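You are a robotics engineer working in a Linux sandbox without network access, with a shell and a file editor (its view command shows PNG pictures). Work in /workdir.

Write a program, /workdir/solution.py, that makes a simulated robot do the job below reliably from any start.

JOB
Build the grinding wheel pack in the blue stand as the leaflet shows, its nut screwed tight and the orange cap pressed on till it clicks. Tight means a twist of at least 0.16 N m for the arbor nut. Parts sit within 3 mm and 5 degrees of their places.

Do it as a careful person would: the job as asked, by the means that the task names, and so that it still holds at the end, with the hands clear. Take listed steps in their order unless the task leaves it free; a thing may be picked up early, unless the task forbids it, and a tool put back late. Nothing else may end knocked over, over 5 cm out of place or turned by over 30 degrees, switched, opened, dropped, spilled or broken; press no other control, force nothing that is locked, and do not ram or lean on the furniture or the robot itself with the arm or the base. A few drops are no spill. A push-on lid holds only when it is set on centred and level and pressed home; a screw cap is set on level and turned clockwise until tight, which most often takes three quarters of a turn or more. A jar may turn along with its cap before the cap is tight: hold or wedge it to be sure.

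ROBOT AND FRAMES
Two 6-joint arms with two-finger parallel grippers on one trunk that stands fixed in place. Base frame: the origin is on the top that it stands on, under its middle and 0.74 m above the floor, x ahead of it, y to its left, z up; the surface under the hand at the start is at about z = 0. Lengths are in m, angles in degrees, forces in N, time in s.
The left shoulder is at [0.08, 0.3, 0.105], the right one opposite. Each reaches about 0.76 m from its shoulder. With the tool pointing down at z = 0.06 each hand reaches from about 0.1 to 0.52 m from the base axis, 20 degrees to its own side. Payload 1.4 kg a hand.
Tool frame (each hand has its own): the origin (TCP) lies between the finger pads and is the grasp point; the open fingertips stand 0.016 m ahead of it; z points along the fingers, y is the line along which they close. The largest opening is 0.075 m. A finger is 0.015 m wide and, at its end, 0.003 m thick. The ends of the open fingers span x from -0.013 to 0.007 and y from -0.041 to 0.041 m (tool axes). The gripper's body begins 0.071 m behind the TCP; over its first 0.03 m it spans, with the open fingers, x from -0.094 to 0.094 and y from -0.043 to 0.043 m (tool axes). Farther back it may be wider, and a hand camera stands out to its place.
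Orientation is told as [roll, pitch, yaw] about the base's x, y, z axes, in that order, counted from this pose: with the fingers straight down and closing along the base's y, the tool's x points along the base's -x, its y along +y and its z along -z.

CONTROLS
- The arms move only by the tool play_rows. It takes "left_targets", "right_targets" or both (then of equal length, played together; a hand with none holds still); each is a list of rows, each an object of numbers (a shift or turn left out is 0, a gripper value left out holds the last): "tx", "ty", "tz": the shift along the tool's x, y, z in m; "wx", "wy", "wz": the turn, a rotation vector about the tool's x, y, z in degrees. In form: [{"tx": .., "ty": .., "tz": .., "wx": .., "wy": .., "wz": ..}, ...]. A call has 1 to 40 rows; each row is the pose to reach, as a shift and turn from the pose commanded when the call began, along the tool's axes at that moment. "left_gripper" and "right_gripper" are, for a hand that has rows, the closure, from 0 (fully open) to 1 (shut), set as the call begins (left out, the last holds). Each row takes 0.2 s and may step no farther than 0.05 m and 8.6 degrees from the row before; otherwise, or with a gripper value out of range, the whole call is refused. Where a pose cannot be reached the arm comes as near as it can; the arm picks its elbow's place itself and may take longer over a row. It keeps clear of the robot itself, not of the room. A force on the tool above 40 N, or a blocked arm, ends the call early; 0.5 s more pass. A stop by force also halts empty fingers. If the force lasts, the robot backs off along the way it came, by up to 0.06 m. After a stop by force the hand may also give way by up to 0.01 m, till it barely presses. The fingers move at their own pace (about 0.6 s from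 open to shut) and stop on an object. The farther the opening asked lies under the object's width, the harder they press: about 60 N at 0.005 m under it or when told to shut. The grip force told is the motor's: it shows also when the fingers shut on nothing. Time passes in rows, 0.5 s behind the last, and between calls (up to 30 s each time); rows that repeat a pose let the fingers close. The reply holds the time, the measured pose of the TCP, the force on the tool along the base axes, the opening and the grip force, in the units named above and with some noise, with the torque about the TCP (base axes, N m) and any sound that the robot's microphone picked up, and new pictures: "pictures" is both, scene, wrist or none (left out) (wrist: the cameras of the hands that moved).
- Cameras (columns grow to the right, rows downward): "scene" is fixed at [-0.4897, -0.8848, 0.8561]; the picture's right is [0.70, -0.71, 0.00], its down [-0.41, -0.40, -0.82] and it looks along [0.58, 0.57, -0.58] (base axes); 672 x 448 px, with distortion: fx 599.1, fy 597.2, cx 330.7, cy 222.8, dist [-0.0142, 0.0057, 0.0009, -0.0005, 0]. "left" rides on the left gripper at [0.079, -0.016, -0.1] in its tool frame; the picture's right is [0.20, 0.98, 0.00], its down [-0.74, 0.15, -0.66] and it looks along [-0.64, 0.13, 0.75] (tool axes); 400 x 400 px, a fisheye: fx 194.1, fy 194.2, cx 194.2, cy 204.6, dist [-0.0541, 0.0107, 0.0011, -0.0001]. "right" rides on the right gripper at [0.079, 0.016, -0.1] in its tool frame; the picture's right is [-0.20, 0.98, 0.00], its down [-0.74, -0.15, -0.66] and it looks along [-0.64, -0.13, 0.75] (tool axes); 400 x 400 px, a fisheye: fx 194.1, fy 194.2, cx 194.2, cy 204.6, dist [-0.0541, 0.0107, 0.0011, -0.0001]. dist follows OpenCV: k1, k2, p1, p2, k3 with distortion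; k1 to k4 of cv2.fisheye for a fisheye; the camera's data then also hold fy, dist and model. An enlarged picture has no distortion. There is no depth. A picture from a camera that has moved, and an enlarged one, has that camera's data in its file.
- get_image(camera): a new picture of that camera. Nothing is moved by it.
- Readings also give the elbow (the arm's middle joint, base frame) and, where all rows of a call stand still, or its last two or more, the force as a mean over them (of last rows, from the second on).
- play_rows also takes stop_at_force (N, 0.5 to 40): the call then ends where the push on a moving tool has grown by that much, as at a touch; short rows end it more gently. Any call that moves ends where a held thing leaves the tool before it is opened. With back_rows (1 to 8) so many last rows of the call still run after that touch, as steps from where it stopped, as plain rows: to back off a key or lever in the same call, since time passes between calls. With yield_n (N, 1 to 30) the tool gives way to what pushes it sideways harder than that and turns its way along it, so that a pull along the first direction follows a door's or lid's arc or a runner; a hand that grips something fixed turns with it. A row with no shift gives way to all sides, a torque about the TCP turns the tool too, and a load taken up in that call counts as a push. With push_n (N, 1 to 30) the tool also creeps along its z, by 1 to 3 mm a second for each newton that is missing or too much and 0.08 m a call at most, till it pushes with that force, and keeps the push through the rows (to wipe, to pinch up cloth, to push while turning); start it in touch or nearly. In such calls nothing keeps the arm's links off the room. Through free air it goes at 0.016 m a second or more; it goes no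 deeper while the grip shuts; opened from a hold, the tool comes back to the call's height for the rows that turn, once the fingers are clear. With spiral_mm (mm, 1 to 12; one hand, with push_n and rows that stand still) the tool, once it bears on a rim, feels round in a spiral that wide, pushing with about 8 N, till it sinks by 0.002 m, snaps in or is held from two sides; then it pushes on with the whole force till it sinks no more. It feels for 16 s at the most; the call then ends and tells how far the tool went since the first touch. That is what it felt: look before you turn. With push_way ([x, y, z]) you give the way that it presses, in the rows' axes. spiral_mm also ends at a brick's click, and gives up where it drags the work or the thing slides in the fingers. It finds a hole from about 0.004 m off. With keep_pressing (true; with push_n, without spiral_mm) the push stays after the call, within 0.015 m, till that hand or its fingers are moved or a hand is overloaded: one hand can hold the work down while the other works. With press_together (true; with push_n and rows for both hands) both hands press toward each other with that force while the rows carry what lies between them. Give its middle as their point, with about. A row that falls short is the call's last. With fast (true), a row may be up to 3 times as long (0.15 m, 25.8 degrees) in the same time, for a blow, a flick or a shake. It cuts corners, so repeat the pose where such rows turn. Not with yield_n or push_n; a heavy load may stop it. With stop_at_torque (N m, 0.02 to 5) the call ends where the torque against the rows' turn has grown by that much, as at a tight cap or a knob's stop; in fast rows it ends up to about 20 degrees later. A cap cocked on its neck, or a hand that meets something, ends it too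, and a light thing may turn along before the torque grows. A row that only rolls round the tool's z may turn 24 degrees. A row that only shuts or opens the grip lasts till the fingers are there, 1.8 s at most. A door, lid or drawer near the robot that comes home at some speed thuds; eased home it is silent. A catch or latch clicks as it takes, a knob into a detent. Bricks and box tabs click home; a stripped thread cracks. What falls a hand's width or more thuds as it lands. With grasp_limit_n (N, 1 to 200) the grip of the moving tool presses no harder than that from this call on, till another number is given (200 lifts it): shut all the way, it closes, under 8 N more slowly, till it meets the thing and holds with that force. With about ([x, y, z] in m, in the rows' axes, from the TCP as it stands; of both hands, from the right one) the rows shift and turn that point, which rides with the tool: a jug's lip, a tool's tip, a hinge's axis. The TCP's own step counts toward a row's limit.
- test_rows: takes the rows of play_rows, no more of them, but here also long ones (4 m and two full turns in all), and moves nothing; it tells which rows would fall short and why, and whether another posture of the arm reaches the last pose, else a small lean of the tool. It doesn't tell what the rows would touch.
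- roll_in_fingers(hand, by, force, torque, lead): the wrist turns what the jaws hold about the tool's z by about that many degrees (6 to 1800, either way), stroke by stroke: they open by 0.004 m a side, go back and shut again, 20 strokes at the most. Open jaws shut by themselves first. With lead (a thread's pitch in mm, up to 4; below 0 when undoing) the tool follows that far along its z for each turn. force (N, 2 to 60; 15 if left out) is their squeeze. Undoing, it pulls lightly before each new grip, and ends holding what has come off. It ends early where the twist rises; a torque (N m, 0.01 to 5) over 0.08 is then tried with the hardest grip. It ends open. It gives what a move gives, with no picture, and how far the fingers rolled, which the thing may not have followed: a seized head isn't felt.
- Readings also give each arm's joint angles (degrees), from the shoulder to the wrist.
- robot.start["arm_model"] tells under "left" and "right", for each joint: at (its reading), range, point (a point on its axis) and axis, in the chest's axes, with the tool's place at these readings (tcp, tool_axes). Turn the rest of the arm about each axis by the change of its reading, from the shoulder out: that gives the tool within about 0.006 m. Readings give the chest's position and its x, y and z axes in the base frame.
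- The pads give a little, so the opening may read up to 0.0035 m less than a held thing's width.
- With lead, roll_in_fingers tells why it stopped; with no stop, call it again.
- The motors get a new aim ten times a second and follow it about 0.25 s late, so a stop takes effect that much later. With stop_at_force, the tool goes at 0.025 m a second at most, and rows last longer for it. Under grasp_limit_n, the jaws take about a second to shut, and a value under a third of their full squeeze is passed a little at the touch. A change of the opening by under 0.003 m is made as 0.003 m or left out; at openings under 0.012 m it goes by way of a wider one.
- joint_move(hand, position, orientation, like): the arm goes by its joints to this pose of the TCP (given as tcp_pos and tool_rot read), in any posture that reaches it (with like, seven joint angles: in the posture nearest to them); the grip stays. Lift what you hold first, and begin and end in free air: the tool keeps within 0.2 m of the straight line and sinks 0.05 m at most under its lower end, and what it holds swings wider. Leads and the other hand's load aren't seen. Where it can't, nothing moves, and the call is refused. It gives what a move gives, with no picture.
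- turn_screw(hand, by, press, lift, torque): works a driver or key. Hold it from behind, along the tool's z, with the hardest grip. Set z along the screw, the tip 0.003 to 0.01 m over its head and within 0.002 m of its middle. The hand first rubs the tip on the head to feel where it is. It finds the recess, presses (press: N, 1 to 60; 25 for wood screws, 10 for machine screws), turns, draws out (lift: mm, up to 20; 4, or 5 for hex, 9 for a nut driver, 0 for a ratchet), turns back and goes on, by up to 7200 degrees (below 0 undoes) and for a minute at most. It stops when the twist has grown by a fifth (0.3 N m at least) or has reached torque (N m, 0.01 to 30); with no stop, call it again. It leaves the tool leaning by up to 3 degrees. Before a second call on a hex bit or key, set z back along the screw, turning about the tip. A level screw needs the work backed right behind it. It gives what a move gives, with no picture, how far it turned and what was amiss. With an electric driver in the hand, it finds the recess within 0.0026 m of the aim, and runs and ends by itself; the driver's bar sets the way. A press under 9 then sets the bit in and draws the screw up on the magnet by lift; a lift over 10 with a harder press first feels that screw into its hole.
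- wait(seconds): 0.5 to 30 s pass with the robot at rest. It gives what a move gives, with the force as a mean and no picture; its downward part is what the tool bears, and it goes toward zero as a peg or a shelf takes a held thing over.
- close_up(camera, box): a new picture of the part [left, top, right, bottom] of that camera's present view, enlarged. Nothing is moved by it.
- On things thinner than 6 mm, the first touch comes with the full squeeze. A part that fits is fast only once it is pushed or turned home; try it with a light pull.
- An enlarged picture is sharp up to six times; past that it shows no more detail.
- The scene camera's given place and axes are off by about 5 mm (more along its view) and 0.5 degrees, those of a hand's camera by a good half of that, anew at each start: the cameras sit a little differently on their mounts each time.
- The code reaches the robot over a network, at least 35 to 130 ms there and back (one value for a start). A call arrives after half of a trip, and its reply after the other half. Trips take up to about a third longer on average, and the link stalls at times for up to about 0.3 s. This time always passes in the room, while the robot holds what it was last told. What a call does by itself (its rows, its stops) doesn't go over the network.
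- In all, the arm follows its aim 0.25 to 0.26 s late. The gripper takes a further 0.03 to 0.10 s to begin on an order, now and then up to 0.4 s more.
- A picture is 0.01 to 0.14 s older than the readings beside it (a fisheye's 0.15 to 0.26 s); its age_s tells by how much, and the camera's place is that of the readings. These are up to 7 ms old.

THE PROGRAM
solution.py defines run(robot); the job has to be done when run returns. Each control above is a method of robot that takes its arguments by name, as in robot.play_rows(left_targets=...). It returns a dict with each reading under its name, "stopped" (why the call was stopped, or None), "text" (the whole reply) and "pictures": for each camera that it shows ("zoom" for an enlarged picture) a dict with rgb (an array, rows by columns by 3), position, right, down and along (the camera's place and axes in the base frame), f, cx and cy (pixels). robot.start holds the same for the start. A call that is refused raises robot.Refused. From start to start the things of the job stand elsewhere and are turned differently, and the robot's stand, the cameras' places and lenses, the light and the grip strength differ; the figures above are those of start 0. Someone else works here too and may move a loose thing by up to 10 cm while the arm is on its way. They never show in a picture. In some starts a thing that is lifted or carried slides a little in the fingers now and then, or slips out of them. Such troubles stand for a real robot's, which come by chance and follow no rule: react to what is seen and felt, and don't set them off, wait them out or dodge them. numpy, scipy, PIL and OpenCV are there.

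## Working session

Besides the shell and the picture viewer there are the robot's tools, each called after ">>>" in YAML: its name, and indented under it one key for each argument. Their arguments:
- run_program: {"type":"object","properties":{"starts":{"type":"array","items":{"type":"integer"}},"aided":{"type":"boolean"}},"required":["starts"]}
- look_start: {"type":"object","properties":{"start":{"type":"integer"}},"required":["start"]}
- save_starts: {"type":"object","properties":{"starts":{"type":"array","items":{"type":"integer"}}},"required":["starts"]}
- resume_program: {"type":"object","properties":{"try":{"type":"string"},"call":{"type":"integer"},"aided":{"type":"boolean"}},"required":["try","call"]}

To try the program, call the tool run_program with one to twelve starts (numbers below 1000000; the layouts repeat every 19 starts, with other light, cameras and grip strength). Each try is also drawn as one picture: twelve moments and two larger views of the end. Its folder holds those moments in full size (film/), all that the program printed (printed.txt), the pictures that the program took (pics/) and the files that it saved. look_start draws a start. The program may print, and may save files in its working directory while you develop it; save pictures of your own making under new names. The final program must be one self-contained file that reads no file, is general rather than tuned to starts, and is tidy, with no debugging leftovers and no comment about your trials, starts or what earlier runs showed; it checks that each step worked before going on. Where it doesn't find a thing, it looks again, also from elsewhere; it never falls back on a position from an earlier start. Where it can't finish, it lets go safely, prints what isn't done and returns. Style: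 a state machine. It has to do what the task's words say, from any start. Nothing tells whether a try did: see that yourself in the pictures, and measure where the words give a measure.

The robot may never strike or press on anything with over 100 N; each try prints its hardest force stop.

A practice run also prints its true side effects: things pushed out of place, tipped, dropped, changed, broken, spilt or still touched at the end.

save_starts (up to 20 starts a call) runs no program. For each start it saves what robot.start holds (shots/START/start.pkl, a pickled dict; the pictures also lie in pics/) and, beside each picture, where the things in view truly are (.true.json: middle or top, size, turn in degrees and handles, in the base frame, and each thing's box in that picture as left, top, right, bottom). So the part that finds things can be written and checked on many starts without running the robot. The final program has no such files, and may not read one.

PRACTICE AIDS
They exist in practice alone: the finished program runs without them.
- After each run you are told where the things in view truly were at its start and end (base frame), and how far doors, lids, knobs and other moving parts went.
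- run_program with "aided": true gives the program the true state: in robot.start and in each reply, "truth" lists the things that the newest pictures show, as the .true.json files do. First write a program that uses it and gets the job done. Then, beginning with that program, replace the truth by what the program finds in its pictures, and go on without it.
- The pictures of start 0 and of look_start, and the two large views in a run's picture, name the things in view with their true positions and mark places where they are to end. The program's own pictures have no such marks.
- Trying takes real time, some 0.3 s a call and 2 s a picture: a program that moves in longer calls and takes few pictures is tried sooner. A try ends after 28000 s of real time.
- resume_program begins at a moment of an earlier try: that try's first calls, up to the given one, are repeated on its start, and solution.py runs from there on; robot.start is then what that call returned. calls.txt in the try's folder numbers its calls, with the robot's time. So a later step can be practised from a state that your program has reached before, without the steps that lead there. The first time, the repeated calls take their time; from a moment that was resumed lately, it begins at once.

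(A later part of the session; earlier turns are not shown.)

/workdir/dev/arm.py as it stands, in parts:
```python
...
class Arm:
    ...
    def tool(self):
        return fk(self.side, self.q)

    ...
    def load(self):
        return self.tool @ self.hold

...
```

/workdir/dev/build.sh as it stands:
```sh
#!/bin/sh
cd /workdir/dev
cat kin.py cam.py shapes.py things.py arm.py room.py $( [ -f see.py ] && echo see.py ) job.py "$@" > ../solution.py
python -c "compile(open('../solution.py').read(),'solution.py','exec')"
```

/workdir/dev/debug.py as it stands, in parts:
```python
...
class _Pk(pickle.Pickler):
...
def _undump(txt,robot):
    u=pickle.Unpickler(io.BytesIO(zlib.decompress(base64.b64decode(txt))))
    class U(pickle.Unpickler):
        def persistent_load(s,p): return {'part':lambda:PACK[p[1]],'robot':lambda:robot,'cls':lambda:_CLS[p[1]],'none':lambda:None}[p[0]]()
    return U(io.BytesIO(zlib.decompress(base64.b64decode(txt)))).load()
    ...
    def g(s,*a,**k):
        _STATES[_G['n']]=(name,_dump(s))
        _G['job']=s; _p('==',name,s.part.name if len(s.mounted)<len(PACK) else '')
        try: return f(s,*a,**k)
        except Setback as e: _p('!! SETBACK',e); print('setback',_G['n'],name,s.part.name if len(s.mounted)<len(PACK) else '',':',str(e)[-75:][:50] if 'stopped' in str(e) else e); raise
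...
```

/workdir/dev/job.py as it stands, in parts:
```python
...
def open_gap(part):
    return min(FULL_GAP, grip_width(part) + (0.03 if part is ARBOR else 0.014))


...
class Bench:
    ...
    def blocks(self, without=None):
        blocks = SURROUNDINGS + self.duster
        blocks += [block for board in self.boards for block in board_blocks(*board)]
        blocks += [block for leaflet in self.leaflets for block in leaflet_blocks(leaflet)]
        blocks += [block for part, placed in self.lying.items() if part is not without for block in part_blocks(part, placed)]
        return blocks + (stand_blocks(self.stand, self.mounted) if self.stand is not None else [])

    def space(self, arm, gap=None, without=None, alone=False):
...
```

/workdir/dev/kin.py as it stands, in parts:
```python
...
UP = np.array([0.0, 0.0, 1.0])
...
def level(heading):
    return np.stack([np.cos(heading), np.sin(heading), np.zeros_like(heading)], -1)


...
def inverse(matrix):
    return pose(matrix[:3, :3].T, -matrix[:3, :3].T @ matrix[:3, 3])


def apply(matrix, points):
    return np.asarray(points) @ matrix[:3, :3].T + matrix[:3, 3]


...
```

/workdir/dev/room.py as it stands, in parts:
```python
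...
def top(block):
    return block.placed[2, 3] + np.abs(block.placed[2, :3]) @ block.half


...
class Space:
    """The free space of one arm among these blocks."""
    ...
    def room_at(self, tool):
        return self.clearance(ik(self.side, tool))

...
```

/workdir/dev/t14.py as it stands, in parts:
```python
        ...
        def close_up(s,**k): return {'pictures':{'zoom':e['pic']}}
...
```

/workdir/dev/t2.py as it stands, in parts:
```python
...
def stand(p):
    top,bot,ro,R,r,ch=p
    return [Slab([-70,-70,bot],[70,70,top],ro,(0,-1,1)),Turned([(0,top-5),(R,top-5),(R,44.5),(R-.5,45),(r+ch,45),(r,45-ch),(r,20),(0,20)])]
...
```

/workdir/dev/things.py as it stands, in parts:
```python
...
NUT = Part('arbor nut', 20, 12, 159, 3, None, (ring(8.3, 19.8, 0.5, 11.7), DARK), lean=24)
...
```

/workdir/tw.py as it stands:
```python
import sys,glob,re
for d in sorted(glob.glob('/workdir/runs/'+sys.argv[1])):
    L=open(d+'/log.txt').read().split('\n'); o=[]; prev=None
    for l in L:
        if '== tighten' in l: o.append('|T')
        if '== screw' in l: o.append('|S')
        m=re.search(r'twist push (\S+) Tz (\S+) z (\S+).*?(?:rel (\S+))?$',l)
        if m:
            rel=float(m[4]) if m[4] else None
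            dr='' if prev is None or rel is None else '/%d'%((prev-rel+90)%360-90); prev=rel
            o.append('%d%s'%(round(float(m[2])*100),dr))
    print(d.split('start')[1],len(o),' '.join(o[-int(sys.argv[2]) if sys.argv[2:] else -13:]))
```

View /tmp/a.png

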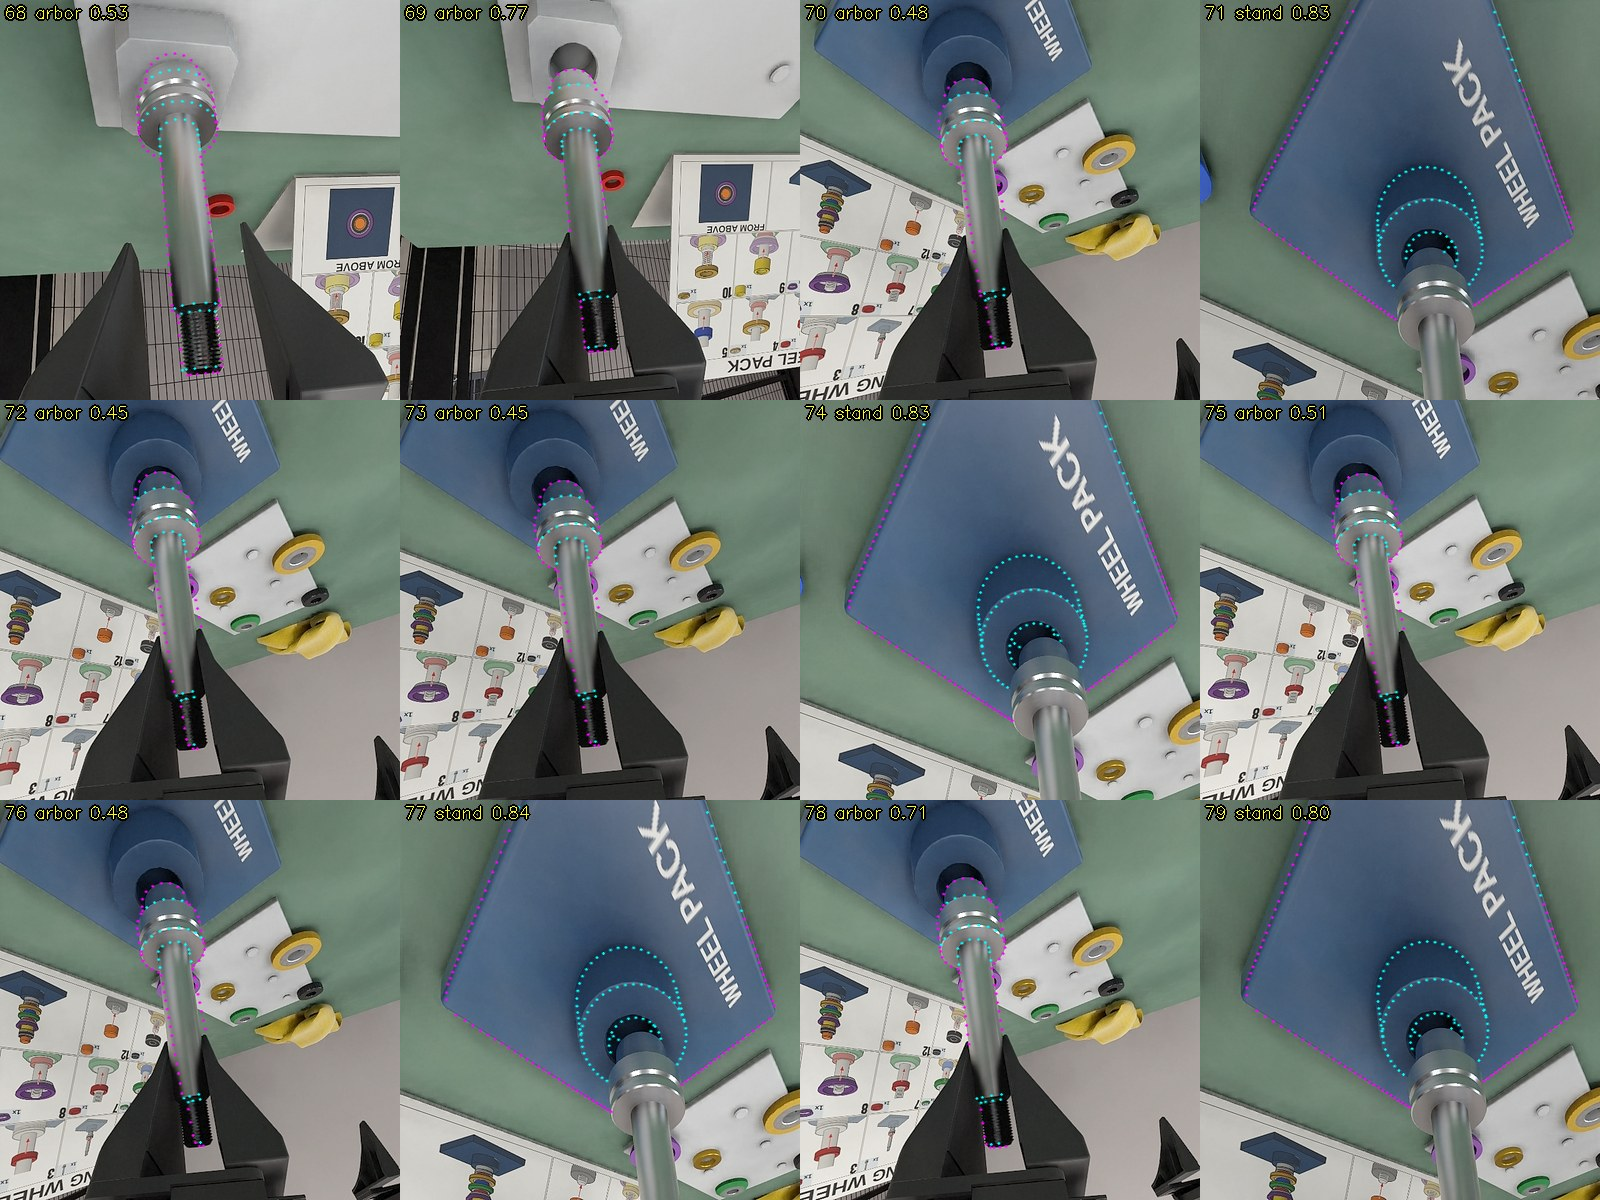

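```bash
cd /workdir; awk '/== pick arbor nut/{f=1} f{print} /== thread/{exit}' runs/037_start28/log.txt | grep -v "WAIT\|colour\|TEXT" | cut -c1-200 | head -70; python tw.py '037*' | tail -40 | cut -c1-200
```

```text
[393 572s] == pick arbor nut
[393 572s]   grasp left turn -20 lean 30 lift 0.0 0.0
[395 576s]     move l 8 miss [ 0.4 -0.3 -0.2 -0.  -0.4  0.1] lead [ 0.7  1.3  0.7 -1.2  1.5  1. ] F [-0.3 -0.6  2.6] T [0.11, -0.05, 0.07] z 62.3
[396 576s]   fit#137 arbor nut m 0.77 at [266.   31.    6.3] tilt 17.3 moved [-0.2 -1.7 -3.3 -0.6 -0.1 -0.2] | vs truth [ 2.8 -1.8  0. ] tilt 18
[396 576s]   note arbor nut [266.   31.    6.3]
[396 576s]   grasp left turn -20 lean 30 lift 0.0 0.0
[398 578s]     move l 1 miss [ 1.8  1.3 -0.3  0.2 -0.2  0.3] lead [ 0.4  0.1  0.8 -1.3  1.5  0.9] F [ 0.  -1.8  2.3] T [0.12, -0.01, 0.09] z 59.0
[399 580s]     move l 4 miss [  2.1 -13.3  18.7  -3.9  -0.7  -0.7] lead [ 0.6  3.2  2.6 -1.3 -0.3  0.9] F [-3.4  2.3 14.4] T [-1.53, -0.42, -0.15] z 49.3
[400 580s]   fit#138 arbor nut m 0.73 at [266.1  31.6   5.4] tilt 17.4 moved [ 0.1  0.6 -0.9  0.1  0.1 -0. ] | vs truth [ 2.9 -1.2 -0.9] tilt 18
[400 580s]   note arbor nut [266.1  31.6   5.4]
[401 582s]     move l 4 miss [  3.8 -16.5  19.9  -5.1  -1.8  -1. ] lead [ 1.   5.8  3.6  0.3 -2.6  0.6] F [-6.2  6.5 20.1] T [-2.16, -0.53, -0.41] z 45.9
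[401 582s] !! SETBACK something holds the hand back
[401 582s] == recover arbor nut
[402 584s]     move l 3 miss [ 0.6  1.8 -1.7  0.1  0.1  0.2] lead [ 0.3 -1.5 -1.7  1.6 -1.2  0.6] F [ 0.3 -0.2 -3.8] T [-0.14, 0.05, 0.01] z 74.2
[402 584s] == pick arbor nut
[402 584s]   grasp left turn -20 lean 30 lift 0.0 0.0
[404 587s]     move l 2 miss [-0.   0.3 -1.1  0.4  0.2 -0. ] lead [-0.5  1.6 -1.1  1.1 -1.2 -0.9] F [-3.5  7.2 -0.9] T [-0.35, -0.05, -0.14] z 57.9
[405 587s]   fit#139 arbor nut m 0.79 at [266.   31.8   6. ] tilt 17.5 moved [-0.   0.3 -0.   0.1 -0.  -0.5] | vs truth [ 2.9 -1.  -0.3] tilt 18
[405 587s]   note arbor nut [266.   31.8   6. ]
[405 587s]   grasp left turn -20 lean 30 lift 0.0 0.0
[407 589s]     move l 1 miss [ 0.7 -0.1 -1.  -0.1 -0.2  0. ] lead [-0.5 -1.5  1.3 -0.9 -1.1 -1. ] F [ 4.2 -5.4  2.3] T [-0.01, 0.13, -0.07] z 57.9
[408 591s]     move l 4 miss [  1.4 -13.3  18.4  -4.   -1.1  -1. ] lead [ 0.9  4.   2.8 -0.7 -0.8  0.6] F [-4.1  3.2 16.3] T [-1.65, -0.5, -0.25] z 48.7
[409 591s]   fit#140 arbor nut m 0.73 at [266.3  31.7   5.4] tilt 17.4 moved [ 0.2 -0.1 -0.6 -0.   0.1 -0. ] | vs truth [ 3.1 -1.1 -0.9] tilt 18
[409 591s]   note arbor nut [266.3  31.7   5.4]
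[410 593s]     move l 4 miss [  1.6 -15.2  16.9  -4.5  -1.2  -1.2] lead [ 1.3  6.2  3.6  0.4 -2.8 -0.8] F [-7.2  6.7 22.4] T [-2.25, -0.81, -0.52] z 42.8
[410 593s] !! SETBACK something holds the hand back
[410 593s] == recover arbor nut
[411 595s]     move l 3 miss [ 1.4  3.2 -2.5  0.3  0.2  0.4] lead [ 0.3 -1.5 -1.6  1.4 -1.1 -0.8] F [-0.5 -0.1 -3.8] T [-0.1, 0.02, -0.13] z 70.3
[411 595s] == pick arbor nut
[411 595s]   grasp right turn -10 lean -12 lift 0.0 0.0
[412 602s]     move l 22 miss [-1.5  2.2 -1.   0.6  0.   0.5] lead [ 0.5 -0.6 -1.8  1.8  1.2 -0.9] F [ 0.7 -1.4 -4.1] T [0.19, -0.01, -0.02] z 249.0
[413 604s]     grip (np.float64(0.054),) gap 54.1 0.0
[415 615s]     move r 34 miss [-2.2  0.8  2.3  0.3  0.3  0.1] lead [ 0.5  1.6  1.1  0.9  1.  -0.8] F [ 0.4 -1.1  2.5] T [0.09, 0.02, -0.06] z 58.3
[416 615s]   fit#141 arbor nut m 0.52 at [263.5  31.7   7.2] tilt 19.5 moved [-2.8 -0.   1.2  2.1  0.5  1.1] | vs truth [ 0.4 -1.3  0.9] tilt 18
[416 615s]   note arbor nut [263.5  31.7   7.2]
[416 615s]   grasp right turn -20 lean 24 lift 0.002 -0.24
[418 620s]     move r 8 miss [-1.4  0.8 -1.1 -0.4  0.2  0.5] lead [ 0.4 -1.7  1.3 -1.7  1.   0.7] F [3.5 5.2 0.5] T [-0.08, 0.09, 0.14] z 60.4
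[419 622s]     move r 4 miss [ 0.3  0.2  0.2 -0.   0.  -0.2] lead [-0.7  1.2  1.3 -1.7  0.5 -0. ] F [-0.5  1.3  3. ] T [-0.11, 0.03, 0.01] z 32.4
[426 625s]   fit#142 arbor nut m 0.59 at [266.1  33.8   6.4] tilt 18.5 moved [ 2.6  2.1 -0.8 -1.1 -1.  -0.4] | vs truth [2.9 0.9 0.1] tilt 18
[426 625s]   note arbor nut [266.1  33.8   6.4]
[427 627s]     move r 1 miss [2.  2.3 1.9 0.8 0.2 0.1] lead [ 0.8  1.3 -1.  -1.2  1.6 -0.7] F [-1.6 -5.7  0.1] T [0.06, 0.16, 0.03] z 29.4
[428 628s]     move r 1 miss [ 0.3  0.1 -0.6  0.  -0.3  0.2] lead [0.8 1.3 0.9 1.5 1.4 0.7] F [1.  0.5 4.3] T [0.06, 0.06, 0.1] z 26.9
[429 630s]     grip (0.0,) gap 39.4 56.1
[430 632s]     move r 4 miss [ 0.2 -3.5 -4.5 -0.8  0.1  0. ] lead [ 0.6 -1.7 -1.8  1.2 -0.2  0.9] F [ 2.1  0.5 -5.6] T [0.09, -0.08, 0.05] z 50.3
[431 632s]   fit#143 arbor nut m 0.63 at [260.2  26.   30.3] tilt 17.3 moved [-1.5  0.   0.5 -0.5 -0.2  0.4] | vs truth [2.1 0.2 1. ] tilt 17
[431 632s] == align arbor nut
[431 632s] == pass_on arbor nut
[432 636s]     move r 8 miss [ 0.1 -1.4 -1.2  0.   0.1 -0.2] lead [ 0.6 -1.2  0.8 -1.4  1.  -0.9] F [1.5 4.6 0.1] T [-0.04, 0.14, -0.07] z 44.5
[435 637s]   fit#144 arbor nut m 0.68 at [160.    0.7  23.6] tilt 0.2 moved [-0.1 -0.2 -0.1 -0.1  0.1 -0.1] | vs truth [ 1.  -0.3  1.6] tilt 1
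[436 640s]     move r 7 miss [-0.5 -2.1  5.7 -0.6  0.   0.6] lead [ 0.5  1.9  1.8 -3.4  1.1 -0.3] F [-1.3 -3.1 10.5] T [-0.1, 0.29, 0.0] z 24.4
[437 643s]     grip (np.float64(0.054),) gap 54.4 0.1
[437 643s]   note arbor nut [160.    2.3   0. ]
[438 645s]     move r 3 miss [ 0.2 -0.2 -1.3 -0.4 -0.1  0.1] lead [ 0.5 -1.6 -1.1  1.  -0.5  0.2] F [ 0.5 -0.6 -3.2] T [0.09, -0.06, 0.02] z 56.4
[438 645s] == pick arbor nut
[438 645s]   grasp right turn 0 lean 24 lift 0.0 0.0
[440 647s]     move r 4 miss [ 0.9  3.2  1.   0.4 -0.2  0.2] lead [-0.7 -1.5  0.7 -1.2 -1.4 -0.7] F [ 0.1  5.6 -0.7] T [-0.12, -0.02, -0.08] z 55.4
[441 647s]   fit#145 arbor nut m 0.75 at [160.7  -0.5   1.9] tilt 0.6 moved [ 0.7 -2.9  1.9  0.6  0.1 -0.7] | vs truth [ 1.7 -0.6  1.9] tilt 0
[441 647s]   note arbor nut [160.7  -0.5   1.9]
[441 647s]   grasp right turn 0 lean 24 lift 0.0 0.0
[443 649s]     move r 1 miss [-0.8 -0.9 -1.3 -0.1 -0.   0.2] lead [-0.8 -1.3  0.7  0.2 -1.4 -0.3] F [1.3 5.7 0.2] T [0.0, -0.07, -0.05] z 55.0
[444 651s]     move r 4 miss [0.2 1.2 1.6 0.4 0.2 0.1] lead [-0.6  1.3  1.  -1.4 -1.   0.7] F [-1.3 -0.1  3.9] T [-0.15, -0.04, -0.05] z 28.0
[445 651s]   fit#146 arbor nut m 0.71 at [160.9   0.    1.5] tilt 0.9 moved [ 0.2  0.6 -0.4  0.3  0.1 -0.4] | vs truth [ 1.9 -0.1  1.5] tilt 0
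[445 651s]   note arbor nut [160.9   0.    1.5]
[446 652s]     move r 1 miss [ 0.4  0.5 -0.1 -0.1  0.1 -0.1] lead [ 0.1  1.   1.3 -1.5  1.   0.6] F [-0.4 -0.1  2.5] T [-0.08, 0.06, 0.05] z 21.8
[447 654s]     grip (0.0,) gap 38.4 55.8
[448 656s]     move r 4 miss [-0.2 -2.  -2.4 -0.7  0.5 -0.1] lead [-0.5 -1.7 -1.2  0.6 -0.4 -0.8] F [-0.2  0.7 -5.2] T [0.08, -0.05, -0.07] z 47.5
[449 656s]   fit#147 arbor nut m 0.81 at [160.5  -2.6  27.5] tilt 0.6 moved [-0.4  0.7  0.1  0.1 -0.2 -0. ] | vs truth [ 2.5 -0.6  1.5] tilt 1
[449 656s] == align arbor nut
[450 660s]     move r 10 miss [ 0.6 -0.6 -2.2 -0.3  0.5  0.1] lead [-0.4  0.8 -1.2  0.9 -1.  -0.6] F [-5.  -2.2 -5.5] T [0.01, -0.11, -0.12] z 216.8
[451 662s]     move r 1 miss [ 0.2 -0.3 -2.2 -0.3  0.5  0.1] lead [ 0.7 -1.6  0.8 -1.5  1.2  0.8] F [5.9 2.4 4. ] T [-0.02, 0.11, 0.09] z 210.8
12 30 12/90 8/90 11/90 13/90 14/90 10/89 12/90 25/79 26/2 |T 13/1 31/9 32/3
13 27 17/104 15/105 14/105 12/106 15/105 13/105 11/104 26/56 22/0 |T 12/1 31/9 36/3
14 26 20/110 16/110 15/111 19/109 14/110 14/110 14/110 27/57 24/2 |T 15/-1 35/7 39/5
17 28 15/99 16/101 15/99 11/101 16/100 14/100 13/99 26/48 26/2 |T 12/0 33/11 44/1
22 26 12/109 14/110 14/110 14/110 13/109 16/111 12/110 24/64 26/1 |T 11/0 35/6 35/6
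24 26 12/109 9/110 10/110 10/109 10/110 13/110 14/109 17/67 21/1 |T 8/0 28/10 38/1
28 27 15/109 14/109 15/109 14/109 10/109 16/110 18/62 28/0 26/1 |T 12/0 36/9 39/3
30 26 13/109 17/110 14/109 12/110 8/110 14/109 14/110 23/64 24/2 |T 5/-1 31/9 30/3
```

```bash
cd /workdir; grep "stand m" runs/037_start28/log.txt | tail -2 | cut -c1-150; ls runs/037_start28/film; cat dev/mkres.py; cat dev/res.py | cut -c1-300; cat dev/x6.py | cut -c1-200
```

```text
[613 1076s]   fit#158 stand m 0.78 at [286.  -76.3  -0.7] tilt 0.4 moved [-0.2  1.5 -0.7  0.2  0.4  0.3] 
[621 1089s]   fit#159 stand m 0.79 at [285.4 -76.2  -0.8] tilt 0.4 moved [-0.6  0.1 -0.8  0.2  0.3  0. ] 
00_0s.png
01_42s.png
02_84s.png
03_121s.png
04_180s.png
05_250s.png
06_353s.png
07_493s.png
08_682s.png
09_805s.png
10_946s.png
11_1095s.png
import sys,pickle,glob
d=sorted(glob.glob(f'/workdir/runs/{sys.argv[1]}'))[-1]; S=pickle.load(open(d+'/states.pkl','rb')); n=int(sys.argv[2]); name,txt=S[n]
open('res.py','w').write(f"""
def _run(robot):
    _G['n']={n}
    job=_undump({txt!r},robot); state=State[{name.upper()!r}]
    for k,v in dict(height=0.,turn=0.,failed=None,trouble='',vain_searches=0,is_fast=False).items(): job.__dict__.setdefault(k,v)
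    return job.work(state)
    while state is not State.FINISH: state=getattr(job,state.name.lower())()
""")
print(d,n,name)

def _run(robot):
    _G['n']=331
    job=_undump('eJztWwlUU9e6RkYFtU51wClVa22FGAIIQWVjrUbligJqqYoY4MBJDAkmAWSyiAJiU2vhKOp1wrEtWrFaR3THEbXOgPOIKKggdahjW98+w04CSQD72vvWeutmsTiHf/9n/98/7Ok7Ic12URSwYj5amwi5mtLajFaGU5lU4MezqVSqn9ZOpQxXaijSzt8KCbW2ElWMmgql+pFIf6gqxqBJ2pH2qF0tjSQora2ciNIwF4WaQqq2E6VEglGvNqrocNSsUCoIiutYLU1CD3ZUxMXEJvLDIpQ
    for k,v in dict(height=0.,turn=0.,failed=None,trouble='',vain_searches=0,is_fast=False).items(): job.__dict__.setdefault(k,v)
    return job.work(state)
    while state is not State.FINISH: state=getattr(job,state.name.lower())()
def _work(s,state):
    arm=s.arm
    def show(tag): print(tag,arm.reply['time_s'],'cmd',np.degrees(arm.command),'read',np.degrees(arm.reading),arm.reply['left_joint angles'],arm.reply['left_tcp_pos'])
    def waits():
        for k in range(2): arm._read(arm.robot.wait(seconds=.5)); show(' w')
    show('start'); print(np.degrees(bend(arm.errors,arm.q)),np.degrees(arm.drag)); waits()
    _pl=Arm.play
    def pl(a,c,*x,**k): print(np.degrees(np.array(c))[:,1:4].T); _pl(a,c,*x,**k)
    Arm.play=pl
    for dz in (.03,-.025):
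        arm.glide(raised(arm.tool,dz)); show('glide'); waits()
Job.work=_work
def _run(robot):
    J=Job(robot); J.rise(); L,R=J.arms; D=[]
    part=PACK[3]
    def test(arm,g,pl,tag):
        q=ik(arm.side,g.tool(pl))
        if margin(q)<.05: return
        qa=ik(arm.side,raised(g.tool(pl),0.0)@pose()); 
        mid=ik(arm.side,pose(position=0.07*level(arm.bearing(pl[:3,3]))*(1 if arm is R else -1)+UP*.03)@g.tool(pl))
        if margin(mid)<0.02: mid=(q+arm.command)/2
        path=joint_line(arm.side,arm.command,mid,.08,.3)+joint_line(arm.side,mid,q,.03,.3)
        try: t=robot.r.test_rows(**arm._rows(path))['text']
        except robot.Refused: return
        D.append((tag,arm.side,q,len(path),t,J.arms[arm is L].command))
    R.grip(.046); L.grip(.046)
    R.play(joint_line('right',R.command,ik('right',station(R,.3,.22,.2,0.2)),.03,.1)); R.anchor()
    for r in (.08,.09,.105,.12,.14):
        pl=pose(position=BASES['right']+level(.3)*r)
        for turn in (0,30,-30,60,-60,90,-90,110,-110):
            for lean in (-48,-36,-24,-12,0,12,24):
                for roll in ((0.,) if abs(turn)<40 else (0.,.24*np.sign(turn))):
                    test(R,Grasp(R,part,.3+np.radians(turn),np.radians(lean),0.,roll),pl,(r,.3,turn,lean,roll))
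    for park in (-.9,-1.5):
      R.play(joint_line('right',R.command,ik('right',station(R,park,.23 if park>-1 else .3,.25,.5)),.03,.1)); R.anchor()
      for r in (.09,.12):
        for b in (-.3,.15,.6,1.0):
            pl=pose(position=BASES['right']+level(b)*r)
            for turn in (-60,-30,0,30):
                for lean in (30,42,54):
                    test(L,Grasp(L,part,L.bearing(pl[:3,3])+np.radians(turn),np.radians(lean),0.,0.),pl,(r,b,turn,lean,park))
    pickle.dump(D,open('tests.pkl','wb'))
```

```bash
cd /workdir; cat > solution.py <<'E'
import numpy as np
def run(robot):
    p=robot.get_image(camera='scene')['pictures']['scene']
    d=np.array([.28,-.02,.11])-p['position']; c=np.array([d@p['right'],d@p['down']])/(d@p['along'])*p['f']+[p['cx'],p['cy']]
    robot.close_up(camera='scene',box=[int(c[0]-70),int(c[1]-60),int(c[0]+70),int(c[1]+60)])
    robot.get_image(camera='right'); robot.get_image(camera='left')
    print(robot.start['text'])
E
```

```text
(no output)
```

>>> resume_program:
  try: "037_start28"
  call: 399

```text
start 28: the program ran to its end; ended at 580 s after 4 calls; force stops 0; side effects: cup wheel is still touched; picture: runs/038_start28/film.png
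truly, at the start (base frame, m): arbor stand middle [0.282, -0.077, 0.023], turned -93.0 degrees; grinding arbor middle [0.366, -0.384, 0.087], turned -85.0 degrees; red spacer middle [0.237, -0.308, 0.013], turned 51.0 degrees; gold flat wheel middle [0.377, 0.117, 0.013], turned -180.0 degrees; blue spacer middle [0.337, -0.251, 0.016], turned -146.0 degrees; green bevel wheel middle [0.379, 0.245, 0.014], turned -95.0 degrees; red spacer middle [0.236, -0.381, 0.013], turned 136.0 degrees; purple cup wheel middle [0.283, 0.303, 0.015], turned 177.0 degrees; yellow spacer middle [0.154, -0.5, 0.011], turned -125.0 degrees; brass washer middle [0.396, -0.034, 0.004], turned -89.0 degrees; arbor nut middle [0.263, 0.031, 0.012], turned -92.0 degrees; thread cap middle [0.403, -0.202, 0.013], turned 46.0 degrees; spacer board middle [0.316, -0.303, 0.015], turned -85.0 degrees; wheel board middle [0.33, 0.164, 0.007], turned -95.0 degrees; duster middle [0.286, 0.442, 0.023], its own corners [[0.331, 0.48, 0.001], [0.387, 0.384, 0.002], [0.283, 0.456, 0.058], [0.262, 0.545, 0.001]], 23% lying open; leaflet middle [0.572, -0.095, 0.133], turned -91.0 degrees
truly, at the end (base frame, m): arbor stand middle [0.282, -0.077, 0.023], turned -93.0 degrees; grinding arbor middle [0.282, -0.077, 0.103], turned -25.0 degrees; red spacer middle [0.283, -0.077, 0.117], turned 129.0 degrees; gold flat wheel middle [0.282, -0.077, 0.08], turned 161.0 degrees; blue spacer middle [0.282, -0.077, 0.092], turned -109.0 degrees; green bevel wheel middle [0.283, -0.078, 0.106], turned -144.0 degrees; red spacer middle [0.282, -0.077, 0.07], turned -136.0 degrees; purple cup wheel middle [0.282, -0.077, 0.132], turned 38.0 degrees; yellow spacer middle [0.283, -0.077, 0.143], turned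 -6.0 degrees; brass washer middle [0.282, -0.077, 0.158], turned -93.0 degrees; arbor nut middle [0.263, 0.031, 0.012], turned -92.0 degrees; thread cap middle [0.403, -0.202, 0.013], turned 46.0 degrees; wheel board middle [0.33, 0.164, 0.007], turned -95.0 degrees; spacer board middle [0.316, -0.303, 0.015], turned -85.0 degrees; leaflet middle [0.572, -0.095, 0.133], turned -91.0 degrees; duster middle [0.286, 0.442, 0.023], its own corners [[0.331, 0.48, 0.001], [0.387, 0.384, 0.002], [0.283, 0.456, 0.058], [0.262, 0.545, 0.001]], 23% lying open
time_s: 579.8
left_tcp_pos: [0.2659, 0.0189, 0.0485]
left_tool_rot: [6.8, -16.9, -74.0]
left_ft_force: [-1.9, 3.4, 14.4]
left_wrist_torque: [-1.44, -0.42, -0.18]
left_finger_gap: 0.0517
left_gripper_force: 0.2
left_joint angles: [56.6, 11.4, 0.0, 109.5, 41.0, 91.6, -16.6]
left_elbow: [0.1, 0.2399, 0.364]
right_tcp_pos: [0.1967, -0.4766, 0.2453]
right_tool_rot: [1.4, -27.0, -54.9]
right_ft_force: [1.4, -0.9, 2.0]
right_wrist_torque: [-0.11, -0.08, -0.04]
right_finger_gap: 0.0751
right_gripper_force: 0.1
right_joint angles: [-53.0, -19.0, 0.0, 93.1, 78.9, 89.5, 1.8]
right_elbow: [0.02, -0.247, 0.3551]
left joints allow a turn about the tool's z of: [100.0, -140.0]
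chest position: [-0.0, -0.0001, 0.1051]
chest axes: [[1.0, 0.0, 0.0001], [0.0, 1.0, 0.0], [-0.0001, 0.0, 1.0]]
```

```bash
cd /workdir; ls runs/038_start28/pics; python -c "
import cv2,glob,numpy as np
fs=sorted(glob.glob('runs/038_start28/pics/*.png'))[-3:]
cv2.imwrite('/tmp/a.png',np.hstack([(255*(cv2.resize(cv2.imread(f),(700,600))/255)**.6).astype('uint8') for f in fs[:2]]))"
```

```text
446_scene.json
446_scene.png
447_zoom.json
447_zoom.png
448_right.json
448_right.png
449_left.json
449_left.png
```

View /tmp/a.png

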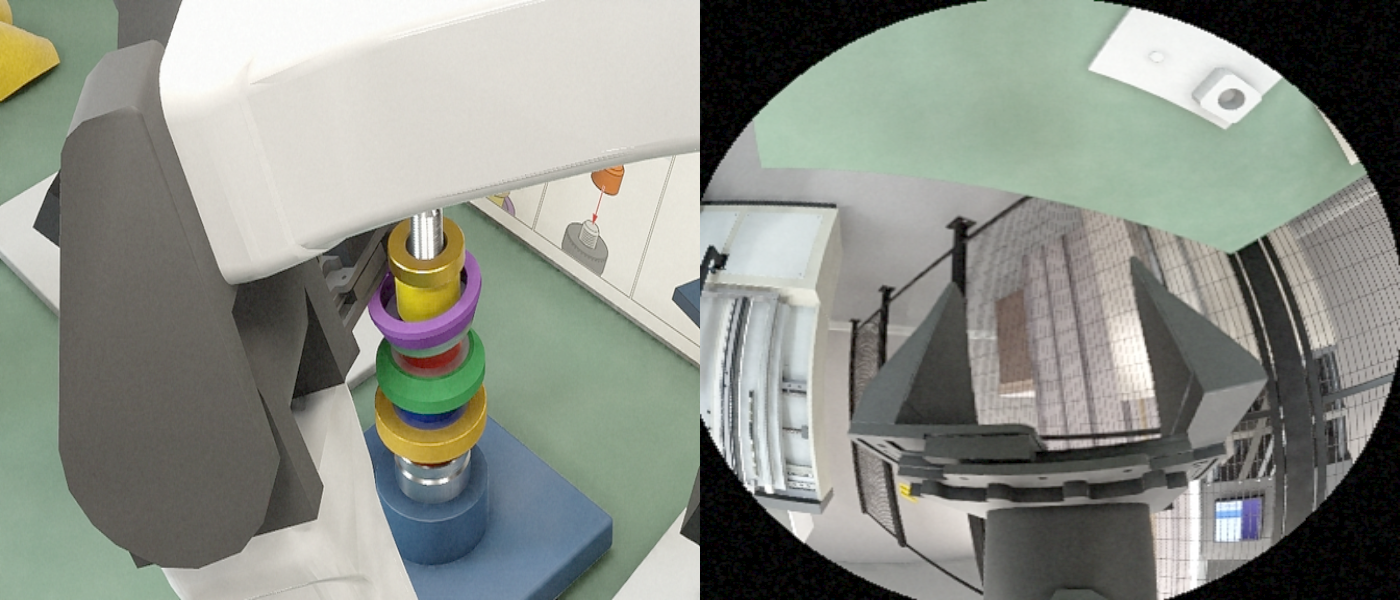

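```bash
cd /workdir/dev; cat t43.py | cut -c1-200; cat > t44.py <<'E'
import subprocess,os,pickle
subprocess.run(['./build.sh','debug.py']); os.chdir('/tmp')
exec(open('/workdir/solution.py').read())
S=pickle.load(open('/workdir/runs/037_start28/states.pkl','rb'))
job=_undump(S[401][1],None); arm=job.arm; g=job.tried[-1]; pl=job.lying[NUT]
sp=job.space(arm,open_gap(NUT),NUT,alone=True); tall=Space(arm.side,[b for b in job.blocks(NUT) if top(b)>.09],sp.hand)
rim=apply(job.stand,level(np.linspace(0,6.28,72))*.029+UP*.139)
for t in [g.tool(pl,a) for a in (.034,.025,.015,.004,0)]+[arm.tool]:
    loc=apply(inverse(t),rim); k=loc[:,0].argmax()
    print(t[:3,3]*1000,'room %.1f'%(tall.room_at(t)*1000),'rim in tool',loc[k]*1000)
print(job.stand[:3,3])
E
python t44.py
```

```text
from t26 import *
s,name=int(sys.argv[1]),sys.argv[2]; J=world(s)
for part in PACK:
    if name in part.name: break
    J.lying.pop(part,None); J.mounted.append(part)
pl=J.resting(part,J.lying[part]); print(pl[:3,2],pl[:3,3],'stand',J.stand[:3,3]*1000,[b[:2,3]*1000 for b,_ in J.boards]); seen=[]
for k,g in enumerate(J.grasps(part,pl,J.arms)):
    if any(o.arm is g.arm and abs(o.heading-g.heading)<.3 and abs(o.lean-g.lean)<.15 for o in seen): continue
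    seen.append(g); sp=J.space(g.arm,open_gap(part),part,alone=True)
    print(k,g.arm.side,'T%.0f L%.0f'%(np.degrees(g.heading-g.arm.bearing(pl[:3,3])),np.degrees(g.lean)),g.lift,g.roll,'room %.1f'%(sp.room_at(g.tool(pl))*1000),'robot %.1f'%(1000*Space(g.arm.side,SURR
    if len(seen)>9: break
[263.5  19.   58.4] room 4.8 rim in tool [-87.3   4.2 -61.6]
[263.7  21.7  49.8] room 2.6 rim in tool [-91.8   4.2 -69.4]
[264.   24.6  40.2] room 0.5 rim in tool [-96.8   4.2 -78. ]
[264.3  27.9  29.7] room 3.5 rim in tool [-102.3    4.2  -87.5]
[264.4  29.1  25.9] room 3.3 rim in tool [-104.3    4.2  -91. ]
[268.2  12.6  45.9] room 3.3 rim in tool [-89.9   3.9 -67.5]
[ 0.3 -0.1 -0. ]
```

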